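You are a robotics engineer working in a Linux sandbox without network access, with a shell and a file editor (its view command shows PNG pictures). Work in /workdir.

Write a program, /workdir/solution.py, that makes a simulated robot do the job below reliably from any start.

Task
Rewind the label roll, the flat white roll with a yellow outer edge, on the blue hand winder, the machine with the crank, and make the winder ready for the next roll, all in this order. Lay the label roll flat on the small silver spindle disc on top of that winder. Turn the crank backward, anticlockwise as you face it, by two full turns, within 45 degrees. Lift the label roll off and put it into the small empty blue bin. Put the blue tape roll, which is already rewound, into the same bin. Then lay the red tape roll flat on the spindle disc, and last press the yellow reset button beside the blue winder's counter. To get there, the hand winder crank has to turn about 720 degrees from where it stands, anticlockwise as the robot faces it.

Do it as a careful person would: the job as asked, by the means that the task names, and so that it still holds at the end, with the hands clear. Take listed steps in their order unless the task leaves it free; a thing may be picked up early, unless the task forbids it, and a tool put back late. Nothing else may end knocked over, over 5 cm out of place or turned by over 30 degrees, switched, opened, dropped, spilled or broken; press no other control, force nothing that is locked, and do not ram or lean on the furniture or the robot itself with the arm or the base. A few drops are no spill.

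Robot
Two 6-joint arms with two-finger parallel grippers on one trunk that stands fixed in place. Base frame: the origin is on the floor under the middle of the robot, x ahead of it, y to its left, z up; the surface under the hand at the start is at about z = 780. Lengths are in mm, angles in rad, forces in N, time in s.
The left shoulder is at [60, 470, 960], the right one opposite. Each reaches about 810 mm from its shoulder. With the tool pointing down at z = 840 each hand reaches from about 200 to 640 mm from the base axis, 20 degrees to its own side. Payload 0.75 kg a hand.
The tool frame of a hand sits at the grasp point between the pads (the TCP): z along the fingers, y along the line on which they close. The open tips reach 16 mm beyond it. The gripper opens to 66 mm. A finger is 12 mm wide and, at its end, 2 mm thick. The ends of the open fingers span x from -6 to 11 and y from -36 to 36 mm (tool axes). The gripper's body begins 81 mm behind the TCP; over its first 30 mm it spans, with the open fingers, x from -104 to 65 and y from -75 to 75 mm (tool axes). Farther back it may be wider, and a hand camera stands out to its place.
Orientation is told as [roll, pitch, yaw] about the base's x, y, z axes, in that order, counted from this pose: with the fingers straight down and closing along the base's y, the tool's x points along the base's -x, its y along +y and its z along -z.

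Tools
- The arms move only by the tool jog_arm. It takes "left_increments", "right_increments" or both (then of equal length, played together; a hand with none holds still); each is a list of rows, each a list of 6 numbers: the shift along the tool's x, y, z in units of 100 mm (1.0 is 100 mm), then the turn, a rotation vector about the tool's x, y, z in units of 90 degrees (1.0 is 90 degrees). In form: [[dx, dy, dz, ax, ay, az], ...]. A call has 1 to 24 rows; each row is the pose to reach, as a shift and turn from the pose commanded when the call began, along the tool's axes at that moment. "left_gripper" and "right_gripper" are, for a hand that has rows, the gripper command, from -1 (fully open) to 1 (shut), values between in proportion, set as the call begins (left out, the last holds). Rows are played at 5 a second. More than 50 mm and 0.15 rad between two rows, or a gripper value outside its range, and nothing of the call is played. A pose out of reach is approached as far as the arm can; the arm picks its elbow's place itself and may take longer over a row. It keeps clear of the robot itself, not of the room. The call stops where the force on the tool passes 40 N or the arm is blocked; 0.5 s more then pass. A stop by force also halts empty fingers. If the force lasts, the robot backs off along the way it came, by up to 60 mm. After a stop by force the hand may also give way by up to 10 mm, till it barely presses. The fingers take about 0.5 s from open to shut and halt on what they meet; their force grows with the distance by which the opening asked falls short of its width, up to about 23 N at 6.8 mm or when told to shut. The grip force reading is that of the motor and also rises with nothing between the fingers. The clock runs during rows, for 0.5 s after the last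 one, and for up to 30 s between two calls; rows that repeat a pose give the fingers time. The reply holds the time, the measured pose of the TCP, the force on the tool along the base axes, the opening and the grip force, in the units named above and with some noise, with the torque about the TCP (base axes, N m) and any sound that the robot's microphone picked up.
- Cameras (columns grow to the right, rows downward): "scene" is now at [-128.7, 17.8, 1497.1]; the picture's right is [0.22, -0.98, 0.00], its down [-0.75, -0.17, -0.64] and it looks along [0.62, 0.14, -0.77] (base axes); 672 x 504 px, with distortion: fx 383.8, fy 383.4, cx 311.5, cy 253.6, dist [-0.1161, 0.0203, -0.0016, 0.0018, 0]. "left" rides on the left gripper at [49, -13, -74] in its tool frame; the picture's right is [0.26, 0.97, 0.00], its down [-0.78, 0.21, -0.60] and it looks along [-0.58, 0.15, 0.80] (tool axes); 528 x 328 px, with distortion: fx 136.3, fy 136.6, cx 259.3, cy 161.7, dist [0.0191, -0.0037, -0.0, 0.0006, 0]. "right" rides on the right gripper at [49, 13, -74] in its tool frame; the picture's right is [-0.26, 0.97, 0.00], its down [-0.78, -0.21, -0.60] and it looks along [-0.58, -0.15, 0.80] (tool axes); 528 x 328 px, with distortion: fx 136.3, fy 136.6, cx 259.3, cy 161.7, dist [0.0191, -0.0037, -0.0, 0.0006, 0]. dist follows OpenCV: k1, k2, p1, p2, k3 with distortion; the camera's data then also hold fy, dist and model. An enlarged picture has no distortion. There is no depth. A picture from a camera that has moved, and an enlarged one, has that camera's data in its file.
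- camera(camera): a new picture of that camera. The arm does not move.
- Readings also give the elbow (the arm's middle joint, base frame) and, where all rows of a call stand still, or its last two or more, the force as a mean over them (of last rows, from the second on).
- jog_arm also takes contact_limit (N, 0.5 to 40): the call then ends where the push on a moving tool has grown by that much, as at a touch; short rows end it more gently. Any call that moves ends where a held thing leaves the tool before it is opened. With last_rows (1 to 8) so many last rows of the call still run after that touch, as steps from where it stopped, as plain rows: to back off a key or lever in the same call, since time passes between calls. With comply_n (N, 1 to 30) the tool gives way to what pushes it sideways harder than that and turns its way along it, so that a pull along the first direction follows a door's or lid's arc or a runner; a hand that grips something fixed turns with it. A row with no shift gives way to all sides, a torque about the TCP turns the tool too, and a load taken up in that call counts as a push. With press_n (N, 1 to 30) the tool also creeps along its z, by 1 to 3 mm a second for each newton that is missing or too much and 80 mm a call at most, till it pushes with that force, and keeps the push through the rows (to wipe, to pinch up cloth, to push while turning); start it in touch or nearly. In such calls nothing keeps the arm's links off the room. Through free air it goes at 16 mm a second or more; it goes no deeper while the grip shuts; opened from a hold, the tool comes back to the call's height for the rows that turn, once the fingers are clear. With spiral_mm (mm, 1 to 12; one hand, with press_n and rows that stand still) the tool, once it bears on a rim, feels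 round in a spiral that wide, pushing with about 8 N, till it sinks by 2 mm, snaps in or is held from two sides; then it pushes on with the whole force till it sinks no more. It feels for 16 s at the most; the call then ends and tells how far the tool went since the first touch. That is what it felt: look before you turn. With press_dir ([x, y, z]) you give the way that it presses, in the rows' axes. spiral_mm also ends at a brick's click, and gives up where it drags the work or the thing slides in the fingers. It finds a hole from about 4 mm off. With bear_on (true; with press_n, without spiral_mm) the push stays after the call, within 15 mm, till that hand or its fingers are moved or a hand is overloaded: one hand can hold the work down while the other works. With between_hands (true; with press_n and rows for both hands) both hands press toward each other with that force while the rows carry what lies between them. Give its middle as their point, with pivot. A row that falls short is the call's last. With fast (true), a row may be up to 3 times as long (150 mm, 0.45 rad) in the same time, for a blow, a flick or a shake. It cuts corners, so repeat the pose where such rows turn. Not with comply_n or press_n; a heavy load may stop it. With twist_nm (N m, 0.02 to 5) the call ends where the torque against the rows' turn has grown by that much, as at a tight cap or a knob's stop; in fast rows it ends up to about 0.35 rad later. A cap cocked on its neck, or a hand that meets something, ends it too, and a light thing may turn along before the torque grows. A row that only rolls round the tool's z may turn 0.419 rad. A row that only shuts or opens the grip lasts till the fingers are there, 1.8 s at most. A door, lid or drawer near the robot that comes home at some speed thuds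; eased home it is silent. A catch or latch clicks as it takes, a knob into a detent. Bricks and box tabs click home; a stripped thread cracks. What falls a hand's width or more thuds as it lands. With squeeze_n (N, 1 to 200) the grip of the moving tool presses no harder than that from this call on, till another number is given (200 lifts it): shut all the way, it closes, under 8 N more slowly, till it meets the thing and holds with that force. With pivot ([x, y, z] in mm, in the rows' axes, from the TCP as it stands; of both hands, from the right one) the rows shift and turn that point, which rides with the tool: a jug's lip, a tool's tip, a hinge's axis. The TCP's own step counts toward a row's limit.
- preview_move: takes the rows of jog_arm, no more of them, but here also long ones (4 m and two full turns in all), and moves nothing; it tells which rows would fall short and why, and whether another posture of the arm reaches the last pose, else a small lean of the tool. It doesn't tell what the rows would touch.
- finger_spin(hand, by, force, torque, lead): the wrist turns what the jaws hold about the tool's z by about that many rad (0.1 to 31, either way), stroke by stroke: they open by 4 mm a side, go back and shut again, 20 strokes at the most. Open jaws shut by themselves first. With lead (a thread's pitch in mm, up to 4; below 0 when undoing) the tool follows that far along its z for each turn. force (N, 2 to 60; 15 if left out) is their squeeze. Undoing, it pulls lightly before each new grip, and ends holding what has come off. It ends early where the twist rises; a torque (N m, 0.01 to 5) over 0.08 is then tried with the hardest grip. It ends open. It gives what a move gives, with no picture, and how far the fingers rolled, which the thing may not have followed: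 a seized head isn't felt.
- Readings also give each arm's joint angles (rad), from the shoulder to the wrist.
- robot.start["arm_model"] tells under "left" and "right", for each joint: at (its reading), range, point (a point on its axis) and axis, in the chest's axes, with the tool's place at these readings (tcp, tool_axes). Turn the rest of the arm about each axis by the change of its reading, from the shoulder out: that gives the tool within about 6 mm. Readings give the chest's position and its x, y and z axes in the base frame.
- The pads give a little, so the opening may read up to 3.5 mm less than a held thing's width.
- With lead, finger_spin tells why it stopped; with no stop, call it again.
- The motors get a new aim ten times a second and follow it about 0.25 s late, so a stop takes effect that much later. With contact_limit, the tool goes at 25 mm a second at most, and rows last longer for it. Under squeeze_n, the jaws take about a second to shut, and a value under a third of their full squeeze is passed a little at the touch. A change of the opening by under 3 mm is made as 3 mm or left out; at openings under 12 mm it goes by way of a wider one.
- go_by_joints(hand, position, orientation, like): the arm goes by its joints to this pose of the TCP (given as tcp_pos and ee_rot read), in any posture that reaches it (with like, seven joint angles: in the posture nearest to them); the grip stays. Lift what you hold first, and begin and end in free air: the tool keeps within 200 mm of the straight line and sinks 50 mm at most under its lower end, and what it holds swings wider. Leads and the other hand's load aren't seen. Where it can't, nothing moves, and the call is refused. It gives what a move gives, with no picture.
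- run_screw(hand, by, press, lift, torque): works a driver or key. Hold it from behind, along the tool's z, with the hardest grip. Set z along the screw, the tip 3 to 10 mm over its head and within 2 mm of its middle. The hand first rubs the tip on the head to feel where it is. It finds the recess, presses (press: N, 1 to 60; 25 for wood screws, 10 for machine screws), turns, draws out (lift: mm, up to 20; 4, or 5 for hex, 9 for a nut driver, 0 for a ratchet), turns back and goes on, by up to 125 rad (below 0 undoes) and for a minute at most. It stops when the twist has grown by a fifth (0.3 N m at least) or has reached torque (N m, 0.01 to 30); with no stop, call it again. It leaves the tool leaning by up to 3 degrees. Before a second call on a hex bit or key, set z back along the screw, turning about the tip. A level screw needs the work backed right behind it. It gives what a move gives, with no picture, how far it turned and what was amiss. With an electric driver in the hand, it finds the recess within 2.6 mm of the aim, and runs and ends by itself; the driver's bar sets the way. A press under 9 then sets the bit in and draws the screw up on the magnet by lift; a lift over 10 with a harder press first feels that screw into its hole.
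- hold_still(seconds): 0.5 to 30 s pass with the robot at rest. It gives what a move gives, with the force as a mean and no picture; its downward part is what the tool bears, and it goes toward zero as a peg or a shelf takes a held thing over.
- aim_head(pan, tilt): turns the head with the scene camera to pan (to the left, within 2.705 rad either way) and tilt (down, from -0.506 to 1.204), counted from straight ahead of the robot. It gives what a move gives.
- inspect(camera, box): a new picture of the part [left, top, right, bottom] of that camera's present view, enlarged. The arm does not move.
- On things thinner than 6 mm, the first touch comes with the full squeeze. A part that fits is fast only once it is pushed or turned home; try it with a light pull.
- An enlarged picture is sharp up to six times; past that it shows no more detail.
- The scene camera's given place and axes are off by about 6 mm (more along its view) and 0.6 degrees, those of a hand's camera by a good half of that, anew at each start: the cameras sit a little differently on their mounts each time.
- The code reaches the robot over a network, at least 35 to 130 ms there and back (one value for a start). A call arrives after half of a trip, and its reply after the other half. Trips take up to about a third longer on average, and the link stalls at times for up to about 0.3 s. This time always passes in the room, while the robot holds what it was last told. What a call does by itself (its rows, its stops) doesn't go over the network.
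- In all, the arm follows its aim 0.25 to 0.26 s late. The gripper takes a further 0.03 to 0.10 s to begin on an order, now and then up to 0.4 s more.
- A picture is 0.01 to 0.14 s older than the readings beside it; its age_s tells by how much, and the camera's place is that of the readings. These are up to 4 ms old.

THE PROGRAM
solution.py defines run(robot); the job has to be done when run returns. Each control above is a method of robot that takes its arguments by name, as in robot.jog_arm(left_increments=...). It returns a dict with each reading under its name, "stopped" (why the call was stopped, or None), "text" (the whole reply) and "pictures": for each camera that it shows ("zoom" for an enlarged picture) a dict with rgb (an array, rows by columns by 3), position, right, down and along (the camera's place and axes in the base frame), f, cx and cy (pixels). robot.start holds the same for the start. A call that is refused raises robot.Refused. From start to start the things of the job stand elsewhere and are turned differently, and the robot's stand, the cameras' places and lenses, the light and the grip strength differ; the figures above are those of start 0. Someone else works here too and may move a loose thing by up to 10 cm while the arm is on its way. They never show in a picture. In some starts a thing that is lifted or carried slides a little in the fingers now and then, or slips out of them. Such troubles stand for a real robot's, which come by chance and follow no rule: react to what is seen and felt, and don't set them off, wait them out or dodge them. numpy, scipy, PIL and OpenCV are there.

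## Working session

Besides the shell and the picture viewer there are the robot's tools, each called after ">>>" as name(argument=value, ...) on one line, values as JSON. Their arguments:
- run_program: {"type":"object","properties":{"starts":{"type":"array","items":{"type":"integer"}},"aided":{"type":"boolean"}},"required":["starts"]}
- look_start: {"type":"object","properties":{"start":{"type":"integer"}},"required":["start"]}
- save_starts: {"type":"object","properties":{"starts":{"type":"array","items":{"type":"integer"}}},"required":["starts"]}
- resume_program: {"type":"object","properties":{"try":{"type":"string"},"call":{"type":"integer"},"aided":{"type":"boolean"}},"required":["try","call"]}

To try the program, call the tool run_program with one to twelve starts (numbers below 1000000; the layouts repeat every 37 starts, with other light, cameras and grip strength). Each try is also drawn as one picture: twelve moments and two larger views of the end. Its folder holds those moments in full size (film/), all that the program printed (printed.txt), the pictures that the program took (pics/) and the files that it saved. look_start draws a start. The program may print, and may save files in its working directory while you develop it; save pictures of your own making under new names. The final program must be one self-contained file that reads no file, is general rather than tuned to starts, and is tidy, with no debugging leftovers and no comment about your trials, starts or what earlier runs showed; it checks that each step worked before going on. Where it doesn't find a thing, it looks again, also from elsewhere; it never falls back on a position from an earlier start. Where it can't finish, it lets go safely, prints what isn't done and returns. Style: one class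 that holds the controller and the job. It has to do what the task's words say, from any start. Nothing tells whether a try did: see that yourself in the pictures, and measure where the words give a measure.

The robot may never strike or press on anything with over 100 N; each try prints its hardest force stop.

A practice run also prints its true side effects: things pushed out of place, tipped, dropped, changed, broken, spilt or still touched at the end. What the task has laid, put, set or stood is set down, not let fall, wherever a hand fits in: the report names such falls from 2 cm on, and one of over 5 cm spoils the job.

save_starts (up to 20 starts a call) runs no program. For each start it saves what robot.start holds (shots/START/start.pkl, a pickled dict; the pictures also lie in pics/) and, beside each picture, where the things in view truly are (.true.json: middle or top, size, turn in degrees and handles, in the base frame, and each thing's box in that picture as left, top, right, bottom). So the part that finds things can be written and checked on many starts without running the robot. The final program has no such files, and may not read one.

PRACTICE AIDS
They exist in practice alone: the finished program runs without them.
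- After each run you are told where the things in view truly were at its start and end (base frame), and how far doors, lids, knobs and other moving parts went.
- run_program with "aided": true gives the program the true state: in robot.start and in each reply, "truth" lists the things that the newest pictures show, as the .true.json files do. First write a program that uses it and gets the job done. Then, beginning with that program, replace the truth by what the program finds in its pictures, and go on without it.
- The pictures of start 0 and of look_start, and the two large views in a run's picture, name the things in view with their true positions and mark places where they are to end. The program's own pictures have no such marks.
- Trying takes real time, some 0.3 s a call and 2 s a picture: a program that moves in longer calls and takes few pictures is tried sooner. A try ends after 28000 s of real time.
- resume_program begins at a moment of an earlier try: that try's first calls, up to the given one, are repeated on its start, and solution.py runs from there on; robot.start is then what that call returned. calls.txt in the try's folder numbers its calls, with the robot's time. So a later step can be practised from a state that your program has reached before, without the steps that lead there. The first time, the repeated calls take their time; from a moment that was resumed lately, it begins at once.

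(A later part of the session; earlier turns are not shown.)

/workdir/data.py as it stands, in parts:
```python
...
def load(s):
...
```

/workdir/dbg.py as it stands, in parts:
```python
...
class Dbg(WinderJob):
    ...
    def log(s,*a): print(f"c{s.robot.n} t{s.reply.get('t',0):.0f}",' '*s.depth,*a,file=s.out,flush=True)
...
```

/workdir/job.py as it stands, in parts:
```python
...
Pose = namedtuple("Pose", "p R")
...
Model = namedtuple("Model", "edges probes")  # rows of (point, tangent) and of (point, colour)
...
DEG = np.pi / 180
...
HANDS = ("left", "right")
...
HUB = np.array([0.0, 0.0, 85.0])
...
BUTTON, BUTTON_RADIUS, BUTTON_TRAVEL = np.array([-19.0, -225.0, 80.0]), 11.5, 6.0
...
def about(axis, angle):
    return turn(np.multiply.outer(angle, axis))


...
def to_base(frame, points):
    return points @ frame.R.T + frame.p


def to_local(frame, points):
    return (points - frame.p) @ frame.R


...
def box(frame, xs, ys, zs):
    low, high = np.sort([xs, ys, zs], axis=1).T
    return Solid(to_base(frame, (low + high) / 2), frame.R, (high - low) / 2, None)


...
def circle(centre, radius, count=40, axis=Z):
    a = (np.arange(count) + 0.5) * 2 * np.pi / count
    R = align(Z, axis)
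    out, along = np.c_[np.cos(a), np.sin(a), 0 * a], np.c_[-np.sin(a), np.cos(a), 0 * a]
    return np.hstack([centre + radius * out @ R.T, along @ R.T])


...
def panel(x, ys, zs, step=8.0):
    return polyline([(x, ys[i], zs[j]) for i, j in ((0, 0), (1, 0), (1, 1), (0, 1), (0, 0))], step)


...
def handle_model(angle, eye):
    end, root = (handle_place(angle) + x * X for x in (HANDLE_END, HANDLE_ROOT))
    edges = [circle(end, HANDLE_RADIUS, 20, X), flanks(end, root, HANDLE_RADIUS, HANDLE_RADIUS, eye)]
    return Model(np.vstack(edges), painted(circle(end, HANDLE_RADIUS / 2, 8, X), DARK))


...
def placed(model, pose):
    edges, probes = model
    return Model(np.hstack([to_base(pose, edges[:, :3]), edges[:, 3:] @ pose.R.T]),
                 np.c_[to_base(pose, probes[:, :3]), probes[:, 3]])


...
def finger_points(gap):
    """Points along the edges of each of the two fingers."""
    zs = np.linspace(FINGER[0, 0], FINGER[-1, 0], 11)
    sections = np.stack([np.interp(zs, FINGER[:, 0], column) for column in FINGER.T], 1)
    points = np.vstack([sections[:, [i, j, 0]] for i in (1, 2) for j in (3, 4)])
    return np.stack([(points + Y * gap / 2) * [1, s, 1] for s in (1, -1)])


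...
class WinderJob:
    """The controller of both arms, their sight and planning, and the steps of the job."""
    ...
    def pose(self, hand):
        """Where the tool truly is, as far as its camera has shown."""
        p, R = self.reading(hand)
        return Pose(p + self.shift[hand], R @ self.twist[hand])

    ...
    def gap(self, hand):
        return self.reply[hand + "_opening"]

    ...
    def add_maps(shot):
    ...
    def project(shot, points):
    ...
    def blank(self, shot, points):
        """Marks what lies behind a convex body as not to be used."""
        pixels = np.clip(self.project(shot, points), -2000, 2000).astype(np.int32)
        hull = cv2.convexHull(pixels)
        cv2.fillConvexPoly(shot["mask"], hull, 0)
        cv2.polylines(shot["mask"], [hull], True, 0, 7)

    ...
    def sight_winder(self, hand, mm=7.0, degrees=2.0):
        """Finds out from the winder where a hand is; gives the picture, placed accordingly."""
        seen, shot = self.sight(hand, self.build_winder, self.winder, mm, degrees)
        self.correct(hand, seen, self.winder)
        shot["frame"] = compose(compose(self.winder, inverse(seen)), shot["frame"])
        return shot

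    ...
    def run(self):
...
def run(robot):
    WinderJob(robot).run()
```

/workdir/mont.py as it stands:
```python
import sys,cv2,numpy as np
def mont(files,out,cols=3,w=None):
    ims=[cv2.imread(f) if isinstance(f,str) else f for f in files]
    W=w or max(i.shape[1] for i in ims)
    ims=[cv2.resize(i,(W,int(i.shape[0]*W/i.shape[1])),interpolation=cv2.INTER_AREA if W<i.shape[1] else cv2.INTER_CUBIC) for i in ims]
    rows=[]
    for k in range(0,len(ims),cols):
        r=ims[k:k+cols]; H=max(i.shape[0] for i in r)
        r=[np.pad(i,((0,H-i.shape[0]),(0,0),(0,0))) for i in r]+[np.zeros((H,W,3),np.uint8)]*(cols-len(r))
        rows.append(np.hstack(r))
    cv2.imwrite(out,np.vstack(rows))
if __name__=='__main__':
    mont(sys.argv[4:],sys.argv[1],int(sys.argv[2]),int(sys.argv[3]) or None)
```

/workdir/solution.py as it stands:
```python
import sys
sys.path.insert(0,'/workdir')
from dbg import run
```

```bash
cd /workdir/runs/010_start0; head -150 log.txt | cut -c1-220
```

```text
c2 t3  travel l [320 500 1000] err [0.9 -1.7 6.2] tilt 15 q [0.11 -0.49 2.24 -0.01 1.11 0.02] r316 trim [3 7 4 1 -1 2]
c4 t5  gap l 66 -> 66.0
c5 t5  calibrate_camera #1 [2.5 -0.6 -3.1] [0.84 1.00]
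c7 t8  travel r [320 -500 1000] err [-0.5 -0.1 3.4] tilt 15 q [-0.12 -0.48 2.25 0.01 1.11 -0.03] r315 trim [2 4 3 -2 -4 3]
c9 t9  gap r 66 -> 66.0
c10 t9  calibrate_camera #2 [6.2 -3.3 -2.6] [0.88 1.00]
c13 t10  find_winder #4 [577 333 780][-0 0 -0] [0.64 0.95]
c14 t10  find_crank #5 -0 0.93 exp 0 truth -0.0
c15 t10  find_bin #6 [359 -116 780][0 0 90] ['[0.70 1.00]', '[0.44 0.96]', '[0.45 0.95]']
c15 t10  find_roll #6 label roll [335 88 792][-0 0 0] ['[0.78 0.76]', '[0.46 0.25]', '[0.42 0.22]']
c15 t10  find_roll #6 blue tape roll [519 -29 790][-0 0 0] ['[0.70 0.71]', '[0.84 0.17]', '[0.33 0.17]']
c15 t10  find_roll #6 red tape roll [580 -131 789][-0 1 0] ['[0.84 0.69]', '[0.27 0.59]', '[0.23 0.62]']
c16 t17  travel l [426 293 970] err [-0.8 1.0 0.9] tilt 30 q [-0.54 -0.08 2.06 0.30 0.69 -0.57] r361 trim [-2 3 -2 4 1 -5]
c17 t17  sight #7 ['[0.64 0.87]']
c17 t17  corr l [-5.7 -3.4 -2.0] [-3.8 0.8 3.8] shift [-5.7 -3.4 -2.0] tw [1.5 0.1 -5.2]
c17 t17  bring label roll disc
c18 t20   travel l [320 500 1000] err [0.6 -0.8 5.4] tilt 15 q [0.10 -0.47 2.23 0.04 1.10 0.07] r319 trim [3 12 -1 -1 3 1]
c20 t20   find_bin #8 [359 -116 780][0 0 90] ['[0.69 1.00]', '[0.43 0.97]', '[0.44 0.96]']
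c20 t20   find_roll #8 label roll [335 88 792][-0 1 0] ['[0.78 0.76]', '[0.78 0.76]', '[0.46 0.25]']
c20 t20   find_roll #8 blue tape roll [519 -29 790][-1 0 -0] ['[0.71 0.71]', '[0.71 0.71]', '[0.84 0.17]']
c20 t20   find_roll #8 red tape roll [580 -131 789][-0 1 0] ['[0.83 0.69]', '[0.84 0.68]', '[0.28 0.59]']
c20 t20   destinations #8 disc[688 332]0+1/44917 bench[372 363]11+0/11715 bench[670 -28]1234+1227/161 bench[481 223]9+0/2781 bench[361 53]14+0/0 bench[402 323]10+0/8037 bench[631 3]162+153/17 bench[451 273]9+0/5331 bench
c20 t20   pick label roll
c21 t24    gap l 39 -> 39.1
c22 t28    travel l [317 56 867] err [-0.3 0.7 0.8] tilt 29 q [-1.12 0.36 1.84 0.56 0.59 -0.94] r412 trim [-0 2 -1 2 -1 0]
c23 t28    find_roll #9 label roll [331 82 790][0 -1 -30] ['[0.82 0.78]', '[0.79 0.75]', '[0.42 0.07]']
c23 t28    corr l [6.9 5.6 2.7] [0.1 1.6 -0.0] shift [1.2 2.2 0.7] tw [2.2 1.6 -5.6]
c24 t30    move l [317 56 838] err [0.5 -0.5 0.2] 0.6d n 1 F [2 -3 7]
c25 t31    move l [317 56 838] err [0.4 0.7 -1.0] 0.1d n 1 F [-5 14 2]
c26 t31    find_roll #10 label roll [335 88 793][-1 -0 -30] ['[0.82 0.83]', '[0.85 0.80]', '[0.04 0.40]']
c26 t31    corr l [0.4 -0.5 -0.9] [1.1 0.4 -0.0] shift [1.5 1.7 -0.2] tw [1.6 2.5 -5.2]
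c27 t32    move l [317 56 838] err [-0.3 -1.7 0.4] 0.2d n 1 F [7 -14 -6]
c28 t34    move l [317 56 807] err [0.0 -0.2 -0.4] 0.2d n 1 F [1 -4 7]
c29 t34    gap l 0 -> 18.0
c30 t36    move l [317 56 857] err [0.1 0.4 -0.2] 0.5d n 1 F [2 2 -10]
c31 t36    load #11 [0.87 0.91] d [-2.9 2.5 2.4] [0.4 -0.2 0.0] grip [3.0 -38.7 12.2] gap 18.0
c31 t36   put 
c32 t42    travel l [669 295 1019] err [-2.0 0.7 -3.9] tilt 30 q [-0.24 0.64 0.86 -0.14 1.10 0.39] r573 trim [-1 3 -10 4 1 -0]
c33 t42    load #12 [0.87 0.93] d [1.7 0.5 -1.0] [1.0 -4.5 0.0] grip [2.3 -39.0 13.8] gap 17.4
c33 t42    sight #12 ['[0.87 0.93]', '[0.83 0.92]']
c33 t42    corr l [-1.7 -5.6 5.1] [-2.2 -2.2 -1.5] shift [-0.1 -3.9 4.9] tw [2.9 -0.6 -4.3]
c34 t43    move l [669 295 1009] err [1.5 0.1 -1.9] 0.4d n 1 F [-30 9 -10]
c38 t46    move l [669 295 1009] err [-0.5 1.0 0.8] 0.3d n 4 F [-4 2 2]
c39 t46    load #13 [0.85 0.94] d [-1.0 -0.2 0.1] [0.2 0.1 0.0] grip [3.2 -38.8 13.9] gap 17.4
c39 t46    sight #13 ['[0.85 0.94]', '[0.75 1.00]']
c39 t46    corr l [-0.3 -1.1 -1.1] [0.0 0.5 -0.8] shift [-0.4 -4.9 3.8] tw [3.4 -0.2 -3.7]
c40 t47    move l [669 295 1009] err [0.6 -0.1 -2.2] 0.2d n 1 F [35 -9 7]
c41 t49    move l [669 295 981] err [0.7 0.7 -2.0] 0.1d n 1 F [35 -9 5]
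c42 t50    move l [669 295 977] err [-0.0 -0.6 -1.3] 0.2d n 1 F [34 -7 5]
c43 t50    move l [669 295 973] err [0.4 -0.7 0.4] 0.1d n 1 F [32 -9 5]
c44 t51    move l [669 295 969] err [0.4 -0.5 2.3] 0.3d n 1 F [33 -10 6]
c45 t52    move l [669 295 965] err [1.3 -0.8 5.4] 0.9d n 1 F [20 -6 15]
c46 t52    move l [669 295 961] err [1.4 -0.9 9.3] 1.4d n 1 F [20 -6 16]
c47 t53    push #13 got 10.7 {'hand winder crank': 0.1, 'hand winder reset button': -0.0, 'hand winder spindle': 0.4}
c48 t54    gap l 31 -> 31.3
c49 t56    move l [670 293 990] err [0.3 0.3 4.0] 0.4d n 1 F [-30 7 -8]
c50 t57    move l [671 294 1029] err [0.6 -0.1 2.0] 0.0d n 1 F [-31 7 -11]
c50 t57  bring label roll disc
c51 t61   travel l [320 500 1000] err [-0.7 -0.7 7.2] tilt 15 q [0.08 -0.50 2.26 0.07 1.08 0.02] r310 trim [-0 4 8 -2 -3 -0]
c53 t62   find_bin #14 [359 -116 780][0 0 90] ['[0.70 1.00]', '[0.45 0.96]', '[0.44 0.95]']
c53 t62   find_roll #14 label roll [684 328 956][0 0 -0] ['[0.92 0.89]', '[0.91 0.89]', '[0.46 0.25]']
c53 t62   find_roll #14 blue tape roll [519 -29 790][-0 0 0] ['[0.71 0.71]', '[0.70 0.71]', '[0.84 0.17]']
c53 t62   find_roll #14 red tape roll [581 -131 788][-0 1 0] ['[0.84 0.68]', '[0.84 0.68]', '[0.26 0.59]']
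c53 t62  wind 
c54 t62   find_crank #15 -1 0.90 exp -0 truth 0.3
c55 t66   gap l 46 -> 46.2
c56 t68   travel l [472 310 972] err [-1.1 0.3 -0.1] tilt 35 q [-0.63 0.21 1.76 0.71 1.13 -0.78] r431 trim [-0 2 -2 2 1 0]
c57 t68   sight #16 ['[0.62 0.31]']
c57 t68   corr l [-9.1 2.5 -10.0] [1.0 1.0 1.9] shift [-9.5 -2.4 -6.2] tw [1.9 1.6 -4.4]
c58 t70   move l [489 323 940] err [0.8 -0.7 1.0] 0.2d n 1 F [-10 4 2]
c59 t70   sight #17 ['[0.75 0.17]']
c59 t70   corr l [1.5 -2.9 0.4] [0.9 -0.1 0.9] shift [-8.0 -5.3 -5.8] tw [0.7 1.9 -4.8]
c59 t70   find_crank #17 -4 1.01 exp -1 truth 0.3
c60 t71   move l [499 328 922] err [0.1 -0.6 -0.4] 0.1d n 1 F [3 -2 6]
c61 t72   gap l 0 -> 18.9
c64 t77   gap l 46 -> 45.9
c65 t78   move l [483 377 916] err [-0.4 0.8 2.5] 0.7d n 1 F [14 -1 -4]
c67 t82   sight #18 ['[0.66 0.60]']
c67 t82   corr l [-12.5 2.9 -2.9] [-1.7 -2.1 0.6] shift [-20.5 -2.4 -8.8] tw [1.3 0.8 -7.3]
c67 t82   find_crank #18 52 0.67 exp 45 truth -43.0
c68 t84   move l [499 374 901] err [-0.1 -0.1 -2.2] 0.3d n 1 F [-13 6 3]
c69 t85   gap l 0 -> 15.5
c72 t92   gap l 46 -> 46.2
c73 t93   move l [478 383 833] err [-0.5 -0.3 -0.2] 0.2d n 1 F [14 0 -9]
c75 t98   sight #19 ['[0.58 0.78]']
c75 t98   corr l [-2.0 -2.3 -6.8] [-1.2 1.0 -0.6] shift [-22.5 -4.7 -15.6] tw [2.9 1.0 -6.8]
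c75 t98   find_crank #19 132 0.65 exp 135 truth -119.0
c76 t99   move l [499 372 830] err [0.5 -0.0 0.3] 0.3d n 1 F [-11 4 5]
c77 t100   gap l 0 -> 18.0
c81 t109   gap l 46 -> 45.9
c82 t110   move l [475 300 822] err [-0.5 -1.5 -0.4] 0.6d n 1 F [12 -3 -9]
c84 t115   sight #20 ['[0.79 0.99]']
c84 t115   corr l [14.1 4.8 5.7] [2.4 0.9 0.6] shift [-8.4 0.1 -9.9] tw [0.9 2.1 -5.6]
c84 t115   find_crank #20 228 0.44 exp 225 truth -227.6
c84 t115   wind #20 EXC Retry("the crank's handle is not in sight") []
c84 t115  withdraw 
c85 t116   gap l 46 -> 45.9
c86 t117   move l [488 264 878] err [-0.9 1.0 -1.8] 0.4d n 1 F [-0 2 -9]
c86 t117  wind 
c87 t121   travel l [320 500 1000] err [-0.9 0.3 6.1] tilt 15 q [0.10 -0.50 2.22 0.02 1.09 0.09] r321 trim [3 8 2 -2 2 3]
c89 t122   find_crank #21 228 0.85 exp 225 truth -227.6
c90 t123   gap l 46 -> 45.9
c91 t126   travel l [472 254 869] err [0.1 -1.2 -0.8] tilt 50 q [-0.81 0.60 1.57 0.93 1.30 -0.93] r470 trim [-0 0 0 2 0 -1]
c92 t126   sight #22 ['[0.86 0.96]']
c92 t126   corr l [-0.3 0.8 0.9] [0.3 0.8 -0.6] shift [-8.7 0.9 -9.0] tw [1.2 2.3 -4.6]
c93 t128   move l [489 277 844] err [0.4 -1.2 -0.5] 0.4d n 1 F [3 -4 5]
c94 t128   sight #23 ['[0.80 0.99]']
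c94 t128   corr l [0.5 0.2 0.5] [0.1 -0.3 0.2] shift [-8.2 1.0 -8.5] tw [0.9 2.2 -4.8]
c94 t128   find_crank #23 226 0.67 exp 228 truth -227.6
c95 t129   move l [499 292 829] err [0.1 -1.0 -1.0] 0.1d n 1 F [1 -4 5]
c96 t130   gap l 0 -> 17.1
c99 t137   gap l 46 -> 46.2
c100 t138   move l [477 308 904] err [-1.1 0.4 0.9] 0.4d n 1 F [15 -4 -6]
c102 t143   sight #24 ['[0.77 0.70]']
c102 t143   corr l [-16.0 -6.6 -0.5] [-0.7 -2.8 -1.2] shift [-24.2 -5.6 -9.0] tw [0.8 -0.6 -6.1]
c102 t143   find_crank #24 311 0.66 exp 315 truth -315.8
c103 t145   move l [499 290 903] err [0.7 -0.5 -2.4] 0.3d n 1 F [-13 11 0]
c104 t146   gap l 0 -> 17.1
c107 t152   gap l 46 -> 45.9
c108 t153   move l [476 374 903] err [-1.8 -0.2 0.3] 0.7d n 1 F [14 1 -6]
c110 t157   sight #25 ['[0.78 0.84]']
c110 t157   corr l [-2.9 4.7 -5.5] [-0.7 -3.1 -0.1] shift [-27.0 -0.9 -14.5] tw [0.3 -2.9 -8.3]
c110 t157   find_crank #25 422 0.75 exp 405 truth -398.3
c111 t159   move l [499 380 893] err [-0.4 0.3 -0.9] 0.3d n 1 F [-14 5 2]
c112 t161   gap l 0 -> 14.6
c115 t167   gap l 46 -> 45.9
c116 t168   move l [481 386 836] err [-1.0 0.2 1.3] 0.5d n 1 F [13 -0 -7]
c118 t172   sight #26 ['[0.57 0.65]']
c118 t172   corr l [1.1 -5.0 -7.5] [0.8 1.3 -0.2] shift [-25.9 -5.9 -22.0] tw [0.1 -2.0 -7.0]
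c118 t172   find_crank #26 485 0.52 exp 495 truth -469.5
c120 t174   move l [499 376 835] err [0.0 -1.8 -0.6] 0.4d n 2 F [14 -9 -6]
c121 t175   gap l 0 -> 19.2
c124 t182   gap l 46 -> 45.9
c125 t183   move l [473 303 823] err [-1.9 -1.4 0.2] 0.4d n 1 F [13 -2 -9]
c127 t188   sight #27 ['[0.77 1.00]']
c127 t188   corr l [14.3 1.4 9.1] [-0.7 2.3 1.9] shift [-11.7 -4.5 -12.9] tw [1.0 0.8 -7.0]
c127 t188   find_crank #27 591 0.24 exp 585 truth -591.4
c127 t188   wind #27 EXC Retry("the crank's handle is not in sight") []
c127 t188  withdraw 
c128 t189   gap l 46 -> 45.9
c129 t191   move l [491 260 884] err [-0.3 1.3 -2.3] 0.6d n 1 F [0 4 -8]
c129 t191  wind 
c130 t194   travel l [320 500 1000] err [-1.0 -0.3 5.8] tilt 15 q [0.11 -0.47 2.19 0.03 1.12 0.12] r329 trim [6 7 4 -3 2 4]
c132 t195   find_crank #28 592 0.89 exp 585 truth -591.4
c133 t196   gap l 46 -> 45.9
c134 t199   travel l [472 253 873] err [-1.3 -0.2 -0.9] tilt 48 q [-0.79 0.58 1.56 0.89 1.29 -0.87] r471 trim [0 1 -2 3 2 0]
c135 t199   sight #29 ['[0.79 0.99]']
c135 t199   corr l [2.0 2.5 -1.1] [0.7 -0.4 0.5] shift [-9.7 -2.0 -14.0] tw [0.1 0.9 -7.3]
c136 t200   move l [489 275 848] err [0.1 -0.7 -0.9] 0.2d n 1 F [2 -5 6]
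c137 t200   sight #30 ['[0.82 1.00]']
```

View /workdir/runs/010_start0/film.png

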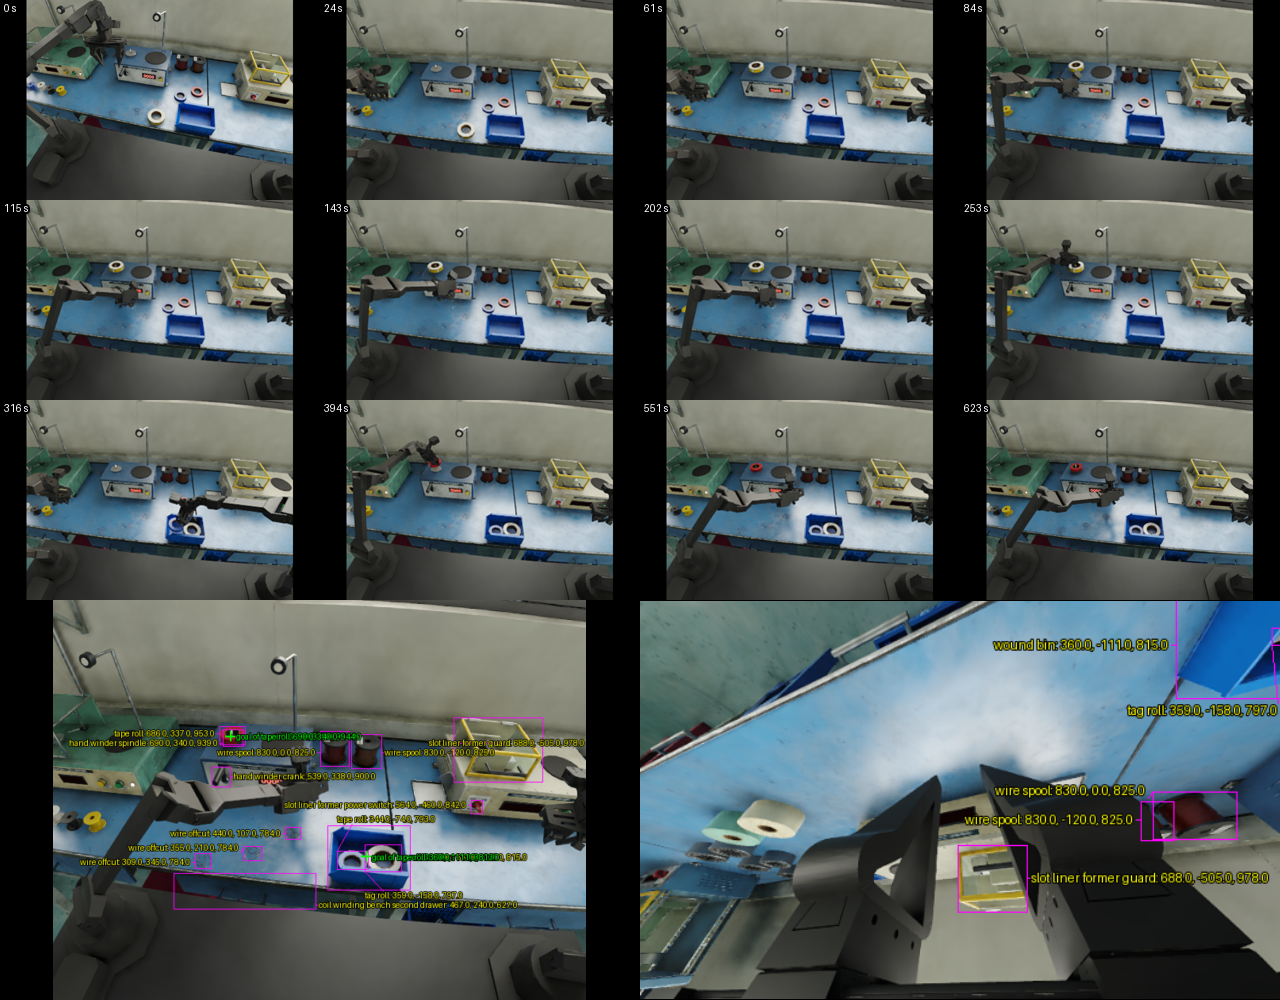

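```bash
cd /workdir/runs/010_start0; python3 ../../mont.py ../../v/a.png 2 800 ov/{017,018,019,020,025,027}.jpg; sed -n '175,400p' log.txt | grep -v -E "find_bin|find_roll #.*(red|blue|label).*\[.*', '.*', '.*|move|gap " | cut -c1-200 | head -60; grep -n press_reset log.txt | head -2
```

```text
c162 t236  wind 
c163 t238   travel l [320 500 1000] err [0.5 -0.8 3.5] tilt 15 q [0.08 -0.48 2.24 0.05 1.08 0.03] r317 trim [-0 12 0 3 3 -2]
c165 t239   find_crank #35 717 0.96 exp 720 truth -717.3
c165 t239  bring label roll bin
c166 t239   destinations #36 bin[367 -161]0+9/0 bin[350 -161]0+4/0 bench[372 363]16+0/11715 bench[670 -28]177+1182/161 bench[481 223]13+0/2781 bench[361 53]12+0/0 bench[402 323]14+0/8037 bench[631 3]3
c166 t239   pick label roll
c168 t247    travel l [685 364 1030] err [-1.7 0.2 -2.2] tilt 38 q [-0.22 0.60 0.93 0.22 0.96 -0.22] r566 trim [1 2 -6 -2 0 2]
c169 t247    corr l [4.8 -2.2 3.6] [0.0 -0.5 -0.0] shift [-2.8 -2.7 -1.4] tw [2.2 1.2 -4.6]
c173 t250    corr l [0.2 0.6 -0.2] [-0.1 0.0 0.0] shift [-2.6 -2.1 -1.6] tw [2.2 1.2 -4.6]
c178 t256   put 
c180 t263    travel l [382 -142 897] err [0.7 0.3 0.3] tilt 38 q [-1.10 0.89 0.85 0.10 0.74 -0.04] r574 trim [-0 -8 3 1 -1 -2]
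c181 t263    sight #40 ['[0.81 0.88]', '[0.83 1.00]']
c181 t263    corr l [3.1 2.6 15.2] [-2.1 4.2 -0.2] shift [0.5 0.5 13.6] tw [6.1 1.4 -7.4]
c184 t265    sight #41 ['[0.79 0.88]', '[0.86 1.00]']
c184 t265    corr l [-2.9 -1.5 -3.0] [0.7 0.4 0.7] shift [-2.4 -1.0 10.7] tw [5.7 2.3 -7.9]
c196 t275    push #41 got 12.8 {'hand winder crank': -717.3, 'hand winder reset button': -0.0, 'hand winder spindle': -4303.8}
c199 t279  bring label roll bin
c201 t285   travel l [320 500 1000] err [-0.2 -2.6 9.0] tilt 15 q [0.02 -0.51 2.30 0.13 1.02 0.00] r300 trim [3 3 2 -2 1 3]
c203 t286  bring blue tape roll bin
c204 t286   destinations #43 bin[376 -73]0+1/2 bin[343 -73]0+1/1 bench[521 -7]8+0/1 bench[372 363]9+0/11888 bench[670 -28]222+838/191 bench[571 -7]10+2/1 bench[621 -7]34+36/3 bench[481 223]8+0/2873 be
c204 t286   pick blue tape roll
c206 t299    travel r [538 -51 864] err [-2.5 0.5 -2.6] tilt 22 q [0.72 0.88 0.87 -0.02 1.01 0.03] r571 trim [0 0 -4 0 1 -1]
c207 t299    corr r [-7.1 1.9 2.4] [-4.1 -5.6 0.0] shift [-10.0 0.2 1.4] tw [6.3 -1.6 -2.5]
c210 t301    corr r [1.4 -0.9 -0.8] [-1.1 1.5 -0.0] shift [-8.6 -0.7 0.5] tw [6.3 0.2 -2.4]
c217 t308   put 
c218 t311    travel r [374 -81 895] err [-0.6 0.0 -0.7] tilt 21 q [0.79 0.41 1.61 0.32 0.83 -0.60] r460 trim [-1 -11 -4 2 4 0]
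c219 t311    sight #47 ['[0.74 0.87]', '[0.79 1.00]']
c219 t311    corr r [6.9 -0.0 -0.6] [-2.6 2.9 5.7] shift [-1.6 -0.7 -0.0] tw [2.5 3.9 -6.9]
c224 t314    sight #48 ['[0.73 0.90]', '[0.82 0.99]']
c224 t314    corr r [-0.9 0.0 0.7] [0.4 0.5 -0.1] shift [-2.6 -0.7 0.6] tw [2.0 3.7 -6.6]
c235 t324    push #48 got 19.1 {'hand winder crank': -717.3, 'hand winder reset button': -0.0, 'hand winder spindle': -4303.8}
c238 t328  bring blue tape roll bin
c239 t332   travel r [320 -500 1000] err [-1.4 0.7 5.1] tilt 15 q [-0.14 -0.53 2.29 0.05 1.03 0.04] r303 trim [-1 9 1 1 1 5]
c241 t332  bring red tape roll disc
c242 t332   destinations #50 disc[688 332]0+3/41335 bench[570 -57]13+3/0 bench[620 -57]267+256/1 bench[570 -107]290+279/0 bench[620 -107]1682+1672/1 bench[570 -157]1880+1870/0 bench[531 -17]10+1/0 ben
c242 t332   pick red tape roll
c244 t344    travel r [587 -161 861] err [-0.8 -1.4 -1.9] tilt 29 q [0.59 0.69 1.32 -0.33 0.61 0.74] r513 trim [1 1 -6 -2 5 1]
c245 t344    corr r [-1.9 6.9 1.4] [0.5 -4.2 0.0] shift [-4.4 6.2 2.0] tw [2.0 -0.5 -6.8]
c248 t346    corr r [-0.8 -0.3 -0.4] [-0.6 0.1 0.0] shift [-5.2 5.9 1.6] tw [2.5 -0.3 -7.1]
c254 t352   put 
c255 t354    travel r [547 -43 852] err [-1.5 -1.4 0.1] tilt 32 q [0.70 0.82 1.10 0.05 0.69 0.08] r546 trim [0 -6 -2 -1 -1 1]
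c265 t361    push #54 got 16.3 {'hand winder crank': -717.3, 'hand winder reset button': -0.0, 'hand winder spindle': -4303.8}
c268 t365  bring red tape roll disc
c269 t369   travel r [320 -500 1000] err [-0.7 1.6 7.7] tilt 15 q [-0.18 -0.48 2.24 0.08 1.09 0.00] r317 trim [-0 6 -1 -0 2 2]
c271 t370   destinations #55 disc[688 332]0+3/43340 bench[570 -57]13+3/1 bench[620 -57]267+256/2 bench[570 -107]290+279/0 bench[620 -107]1682+1672/1 bench[570 -157]1880+1870/0 bench[531 -17]10+1/1 ben
c271 t370   pick red tape roll
c273 t379    travel l [499 -29 864] err [-0.5 1.6 -3.6] tilt 30 q [-0.80 0.90 0.94 -0.20 0.77 0.63] r564 trim [-0 -1 -3 -3 1 1]
c274 t379    corr l [5.6 1.5 -3.5] [-3.1 -3.5 0.1] shift [3.2 0.5 7.2] tw [3.5 -1.8 -6.9]
c277 t382    corr l [-2.2 -1.5 -1.3] [-0.5 -1.1 0.0] shift [1.0 -1.0 5.9] tw [2.7 -2.6 -6.5]
c283 t388   put 
c284 t393    travel l [665 305 1022] err [-0.7 1.2 2.1] tilt 34 q [-0.21 0.64 0.86 -0.20 1.13 0.63] r573 trim [0 -9 3 -3 -4 0]
c285 t393    sight #59 ['[0.81 0.99]', '[0.72 1.00]']
c285 t393    corr l [1.1 -5.8 1.4] [3.0 2.6 -1.2] shift [2.0 -6.8 7.4] tw [3.0 1.2 -5.0]
c288 t395    sight #60 ['[0.82 1.00]', '[0.79 0.31]']
c288 t395    corr l [-0.7 2.3 -0.4] [-0.4 -1.4 0.3] shift [1.3 -4.5 7.0] tw [2.3 -0.1 -4.9]
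c297 t403    push #60 got 10.8 {'hand winder crank': -716.9, 'hand winder reset button': -0.0, 'hand winder spindle': -4301.2}
c300 t406  bring red tape roll disc
c301 t410   travel l [320 500 1000] err [0.9 -1.2 8.5] tilt 15 q [0.10 -0.50 2.27 0.04 1.07 0.07] r309 trim [1 5 -0 -1 2 -2]
c303 t411  press_reset 
c306 t423   travel l [489 103 872] err [-0.9 1.3 -3.2] tilt 55 q [-0.99 0.76 1.36 1.09 1.12 -1.84] r506 trim [-1 1 -5 1 5 2]
362:c303 t411  press_reset 
378:c316 t431   press_reset #64 EXC Retry('stopped in row 1 (left hand): the force on the tool passed its limit at 40 N (the readings are from after the stop); the commanded pose is now the measur []
```

View /workdir/v/a.png

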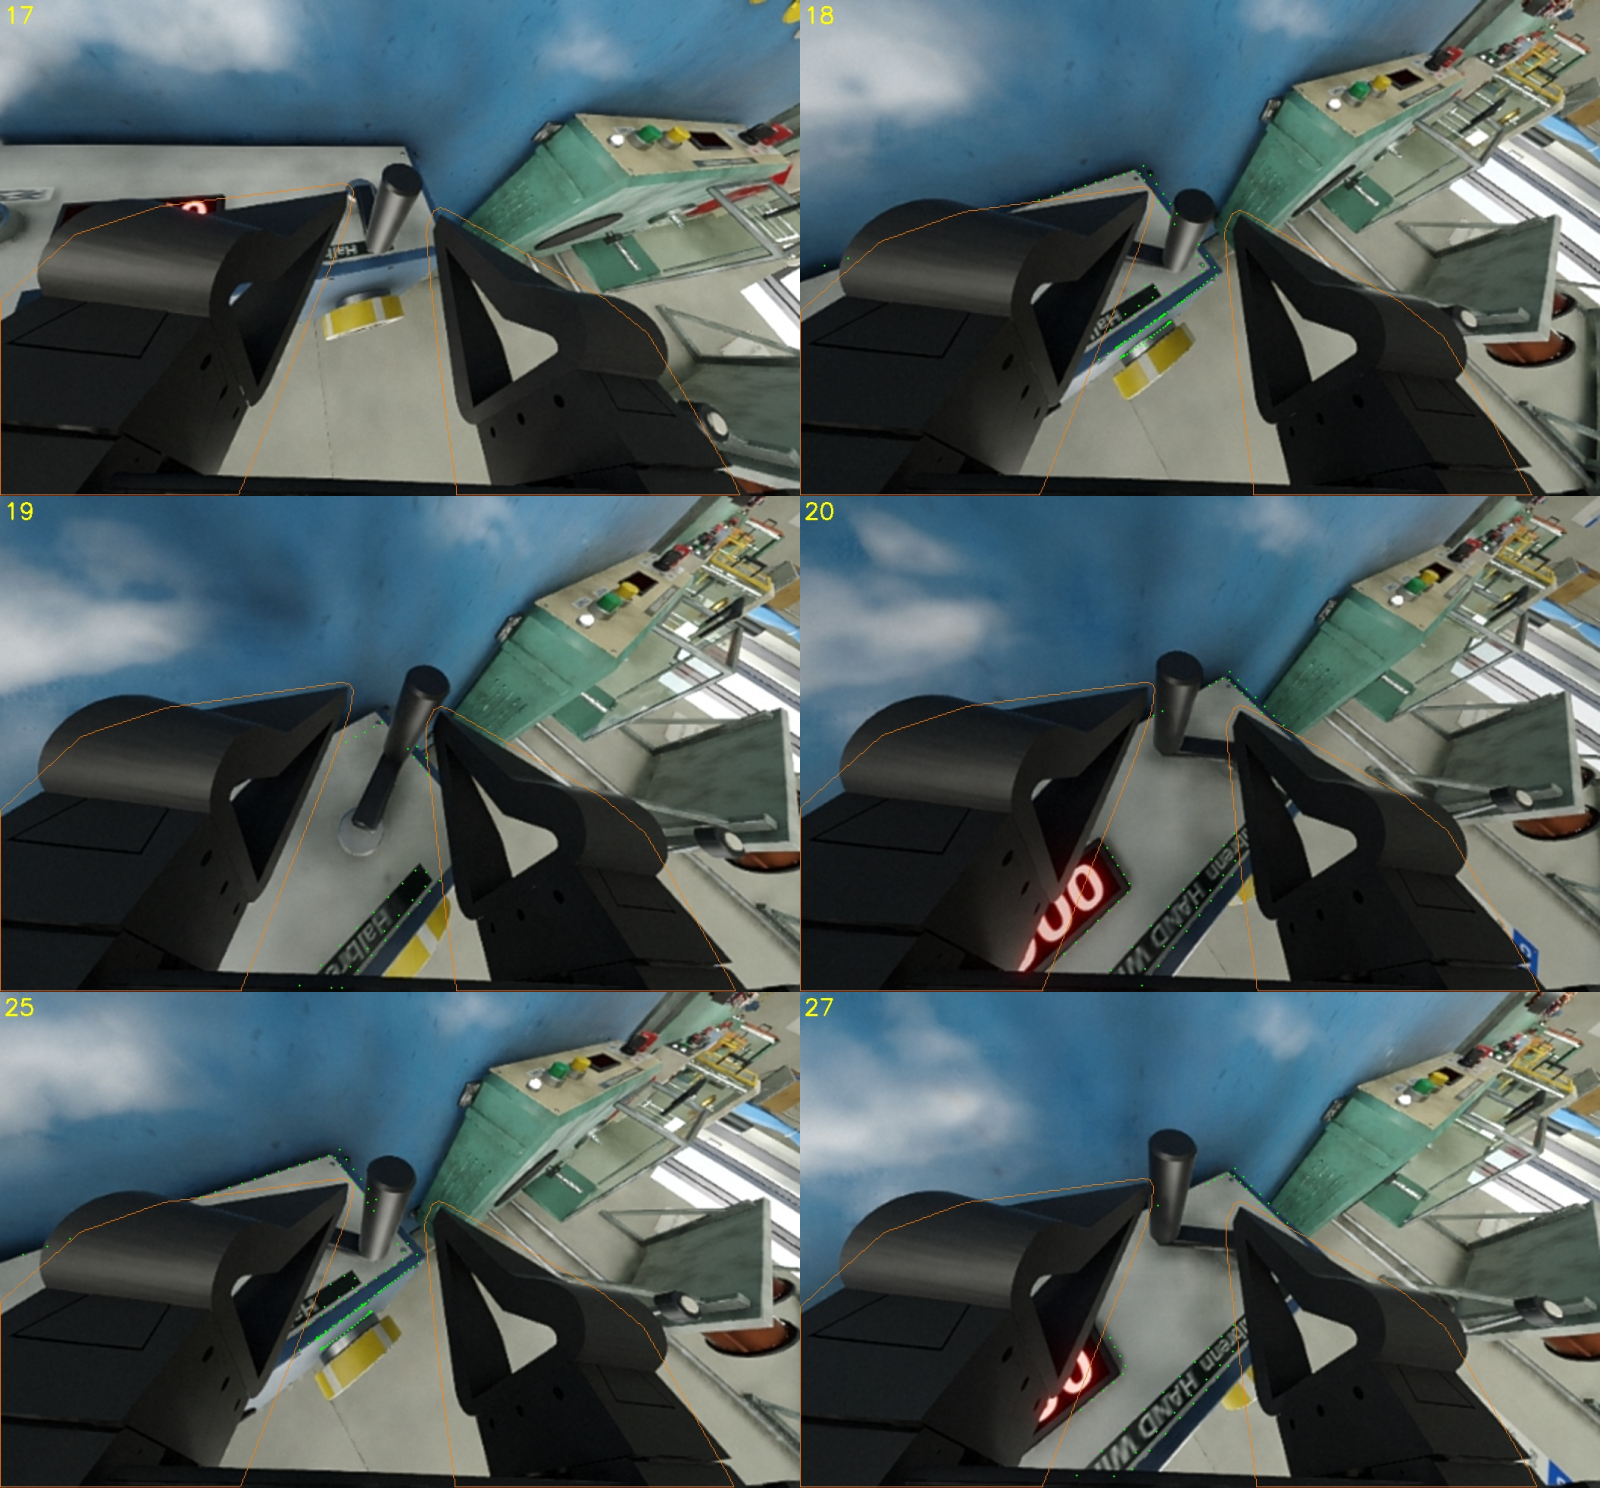

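```bash
cd /workdir/runs/010_start0; sed -n '362,383p' log.txt | grep -v find_ | cut -c1-170; grep -A13 "t265" log.txt | grep move | cut -c1-120 | tail -12; python3 ../../mont.py ../../v/a.png 2 800 ov/{015,043,041,048,060,064}.jpg
```

```text
c303 t411  press_reset 
c305 t418   gap l 0 -> 0.0
c306 t423   travel l [489 103 872] err [-0.9 1.3 -3.2] tilt 55 q [-0.99 0.76 1.36 1.09 1.12 -1.84] r506 trim [-1 1 -5 1 5 2]
c307 t423   sight #63 ['[0.65 0.17]']
c307 t423   corr l [-15.3 10.8 -1.4] [1.7 2.8 1.4] shift [-14.0 6.3 5.6] tw [-0.2 2.1 -3.7]
c308 t425   move l [519 103 872] err [-0.6 -0.6 -1.3] 0.2d n 1 F [-12 16 4]
c309 t425   sight #64 ['[0.77 0.86]']
c309 t425   corr l [-0.7 -1.0 -5.3] [-1.0 1.3 -0.4] shift [-14.7 5.3 0.3] tw [0.5 3.6 -3.8]
c313 t428   move l [536 103 872] err [-0.5 -0.2 -2.2] 0.3d n 4 F [6 -9 -8]
c314 t429   move l [540 103 872] err [-2.4 -0.2 -1.6] 0.2d n 1 F [-19 18 1]
c315 t430   move l [544 103 872] err [-5.4 -0.4 -1.6] 0.7d n 1 F [-30 26 4]
c316 t431   push #64 EXC Retry('stopped in row 1 (left hand): the force on the tool passed its limit at 40 N (the readings are from after the stop); the commanded pose is
c316 t431   press_reset #64 EXC Retry('stopped in row 1 (left hand): the force on the tool passed its limit at 40 N (the readings are from after the stop); the commanded 
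c316 t431  withdraw 
c317 t432   gap l 36 -> 36.0
c318 t433   move l [515 94 902] err [2.5 -1.8 10.6] 1.8d n 1 F [15 -18 -4]
c318 t433  press_reset 
c319 t438   travel l [320 500 1000] err [3.9 -0.2 6.7] tilt 15 q [0.10 -0.48 2.25 -0.03 1.01 0.08] r314 trim [-12 16 -1 14 15 -16]
c183 t265    move l [383 -144 885] err [-0.2 0.8 -2.0] 0.3d n 1 F [-6 14 3]
c188 t268    move l [383 -144 885] err [0.2 -0.2 0.9] 0.3d n 4 F [6 -10 -6]
c190 t271    move l [383 -144 838] err [-0.6 -0.1 1.5] 0.2d n 2 F [-11 25 2]
c191 t272    move l [383 -144 834] err [1.0 -2.4 3.9] 0.8d n 1 F [2 -7 3]
c192 t272    move l [383 -144 830] err [0.5 0.5 0.8] 0.3d n 1 F [1 -5 3]
c193 t273    move l [383 -144 826] err [0.2 -0.2 2.0] 0.2d n 1 F [-9 22 5]
c194 t274    move l [383 -144 822] err [0.5 -1.8 4.8] 0.7d n 1 F [-10 24 6]
c195 t275    move l [383 -144 818] err [0.8 -2.5 7.2] 1.1d n 1 F [3 -8 7]
c198 t278    move l [383 -146 844] err [0.3 0.0 -2.9] 0.2d n 1 F [0 -0 -8]
c199 t279    move l [383 -146 876] err [0.3 -0.3 -2.0] 0.2d n 1 F [-1 2 -9]
```

View /workdir/v/a.png

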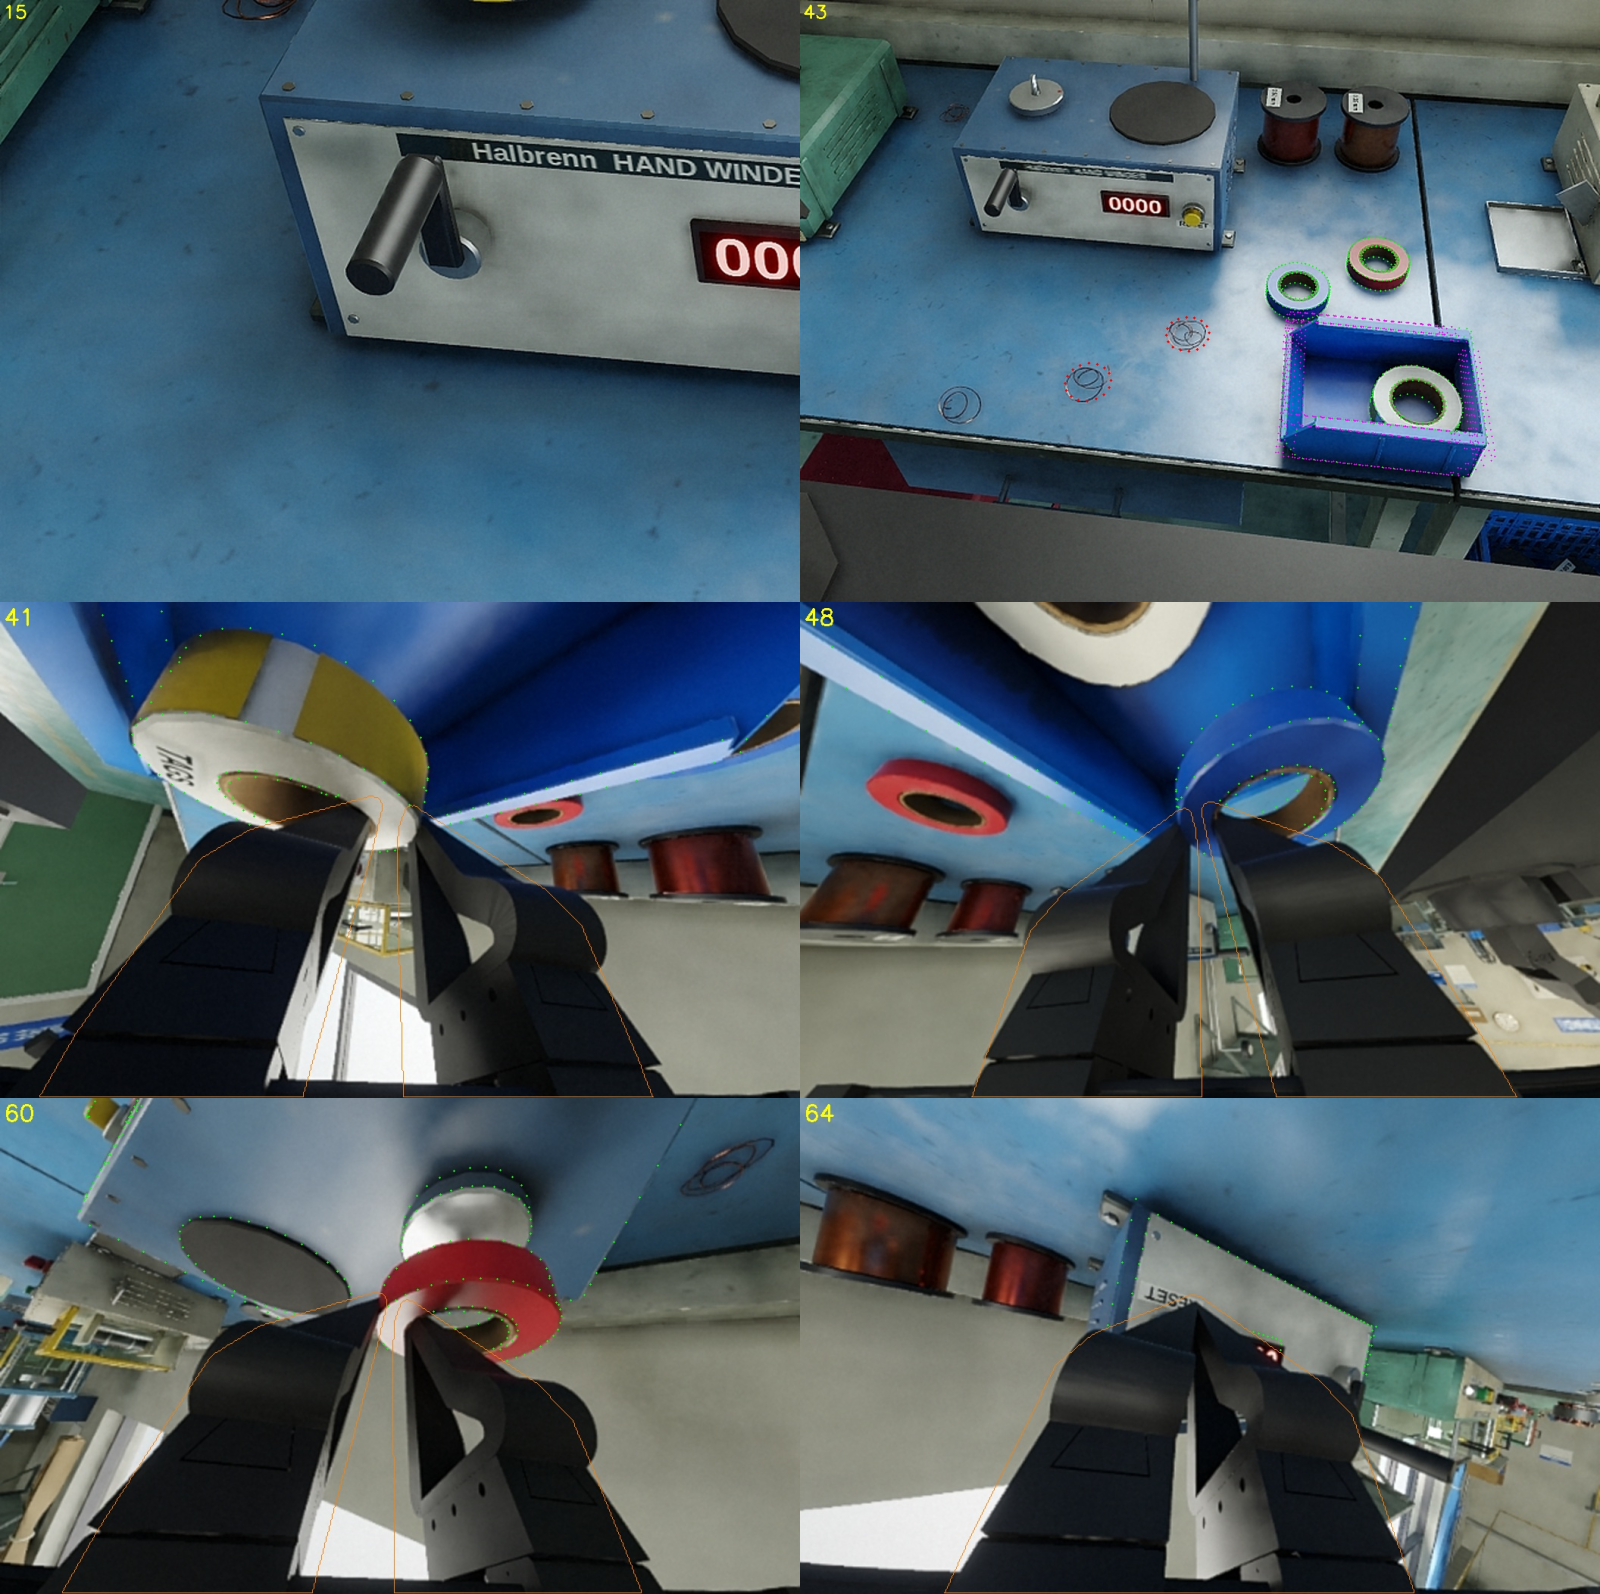

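```bash
cd /workdir
cat > off.py <<'E'
import pickle,glob,cv2,numpy as np
import job
from job import *
from mont import mont
np.set_printoptions(precision=2,suppress=True,linewidth=200)
class Rb:
    Refused=RuntimeError
def get(run,k):
    d=glob.glob(f'/workdir/runs/{run}*')[0] if not run.startswith('/') else run
    raw,st,truth=pickle.load(open(f'{d}/raw/{k:03d}.pkl','rb'))
    j=WinderJob.__new__(WinderJob); j.__dict__.update(st); j.random=np.random.default_rng(0); j.robot=Rb(); j.trim={h:np.zeros(6) for h in HANDS}
    sh=dict(raw); sh['rgb']=cv2.imdecode(raw['png'],1); sh['mask']=np.ones(sh['rgb'].shape[:2],np.float32); j.add_maps(sh)
    if sh['cam'] in HANDS:
        for fg in finger_points(j.gap(sh['cam'])): j.blank(sh,to_base(j.pose(sh['cam']),fg))
    j.picture=lambda *a,**k:dict(sh); j.zoom=lambda *a:dict(sh)
    return j,sh,truth
def draw(j,sh,pts,K=2,box=None,gamma=.7,col=(0,255,0),im=None):
    if im is None:
        im=cv2.resize(sh['rgb'][...,::-1],None,fx=K,fy=K,interpolation=cv2.INTER_CUBIC); im=(255*(im/255.)**gamma).astype(np.uint8)
    for q in j.project(sh,pts[:,:3]): cv2.circle(im,tuple(((q+.5)*K).astype(int)),1,col,-1)
    return im if box is None else im[box[1]*K:box[3]*K,box[0]*K:box[2]*K]
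E
cat > t4.py <<'E'
from off import *
ims=[]
def crank(a):
    R=about(X,-a); e=[circle(HUB-14*X,14,30,X),circle(HUB,14,30,X)]
    for x in(-22,-31): e.append(placed(Model(panel(x,(-6,6),(-6,61),2),np.zeros((0,4))),Pose(HUB,R)).edges)
    return np.vstack(e)
for k,a,bx in((15,0,(270,110,450,270)),(21,227.6,(270,130,450,290)),(22,227.6,(180,60,360,220)),(23,227.6,(180,60,360,220))):
    j,sh,T=get('010',k)
    if sh['cam']!='scene': sh=j.sight_winder('left',4,1.5)
    e=np.vstack([crank(a*DEG),handle_model(a*DEG,to_local(j.winder,sh['frame'].p)).edges])
    ims.append(draw(j,sh,to_base(j.winder,e[:,:3]),4,bx))
j,sh,T=get('010',4); u=j.project(sh,to_base(j.winder,BUTTON)).astype(int)
e=np.vstack([circle(BUTTON,11.5,24,X),circle(BUTTON+11*X,15,24,X),circle(BUTTON+19*X,15,24,X)])
ims.append(draw(j,sh,to_base(j.winder,e[:,:3]),8,(u[0]-45,u[1]-45,u[0]+45,u[1]+35)))
L=pickle.load(open('runs/008_start0/log.pkl','rb')); ims.append(cv2.resize(L[1]['pic']['rgb'][60:220,348:528,::-1],None,fx=4,fy=4))
mont(ims,'v/a.png',3,520)
E
python3 t4.py
```

```text
Traceback (most recent call last):
  File "/workdir/t4.py", line 12, in <module>
    j,sh,T=get('010',4); u=j.project(sh,to_base(j.winder,BUTTON)).astype(int)
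                                        ~~~~~~~^^^^^^^^^^^^^^^^^
  File "/workdir/job.py", line 108, in to_base
    return points @ frame.R.T + frame.p
                    ^^^^^^^
AttributeError: 'NoneType' object has no attribute 'R'
```

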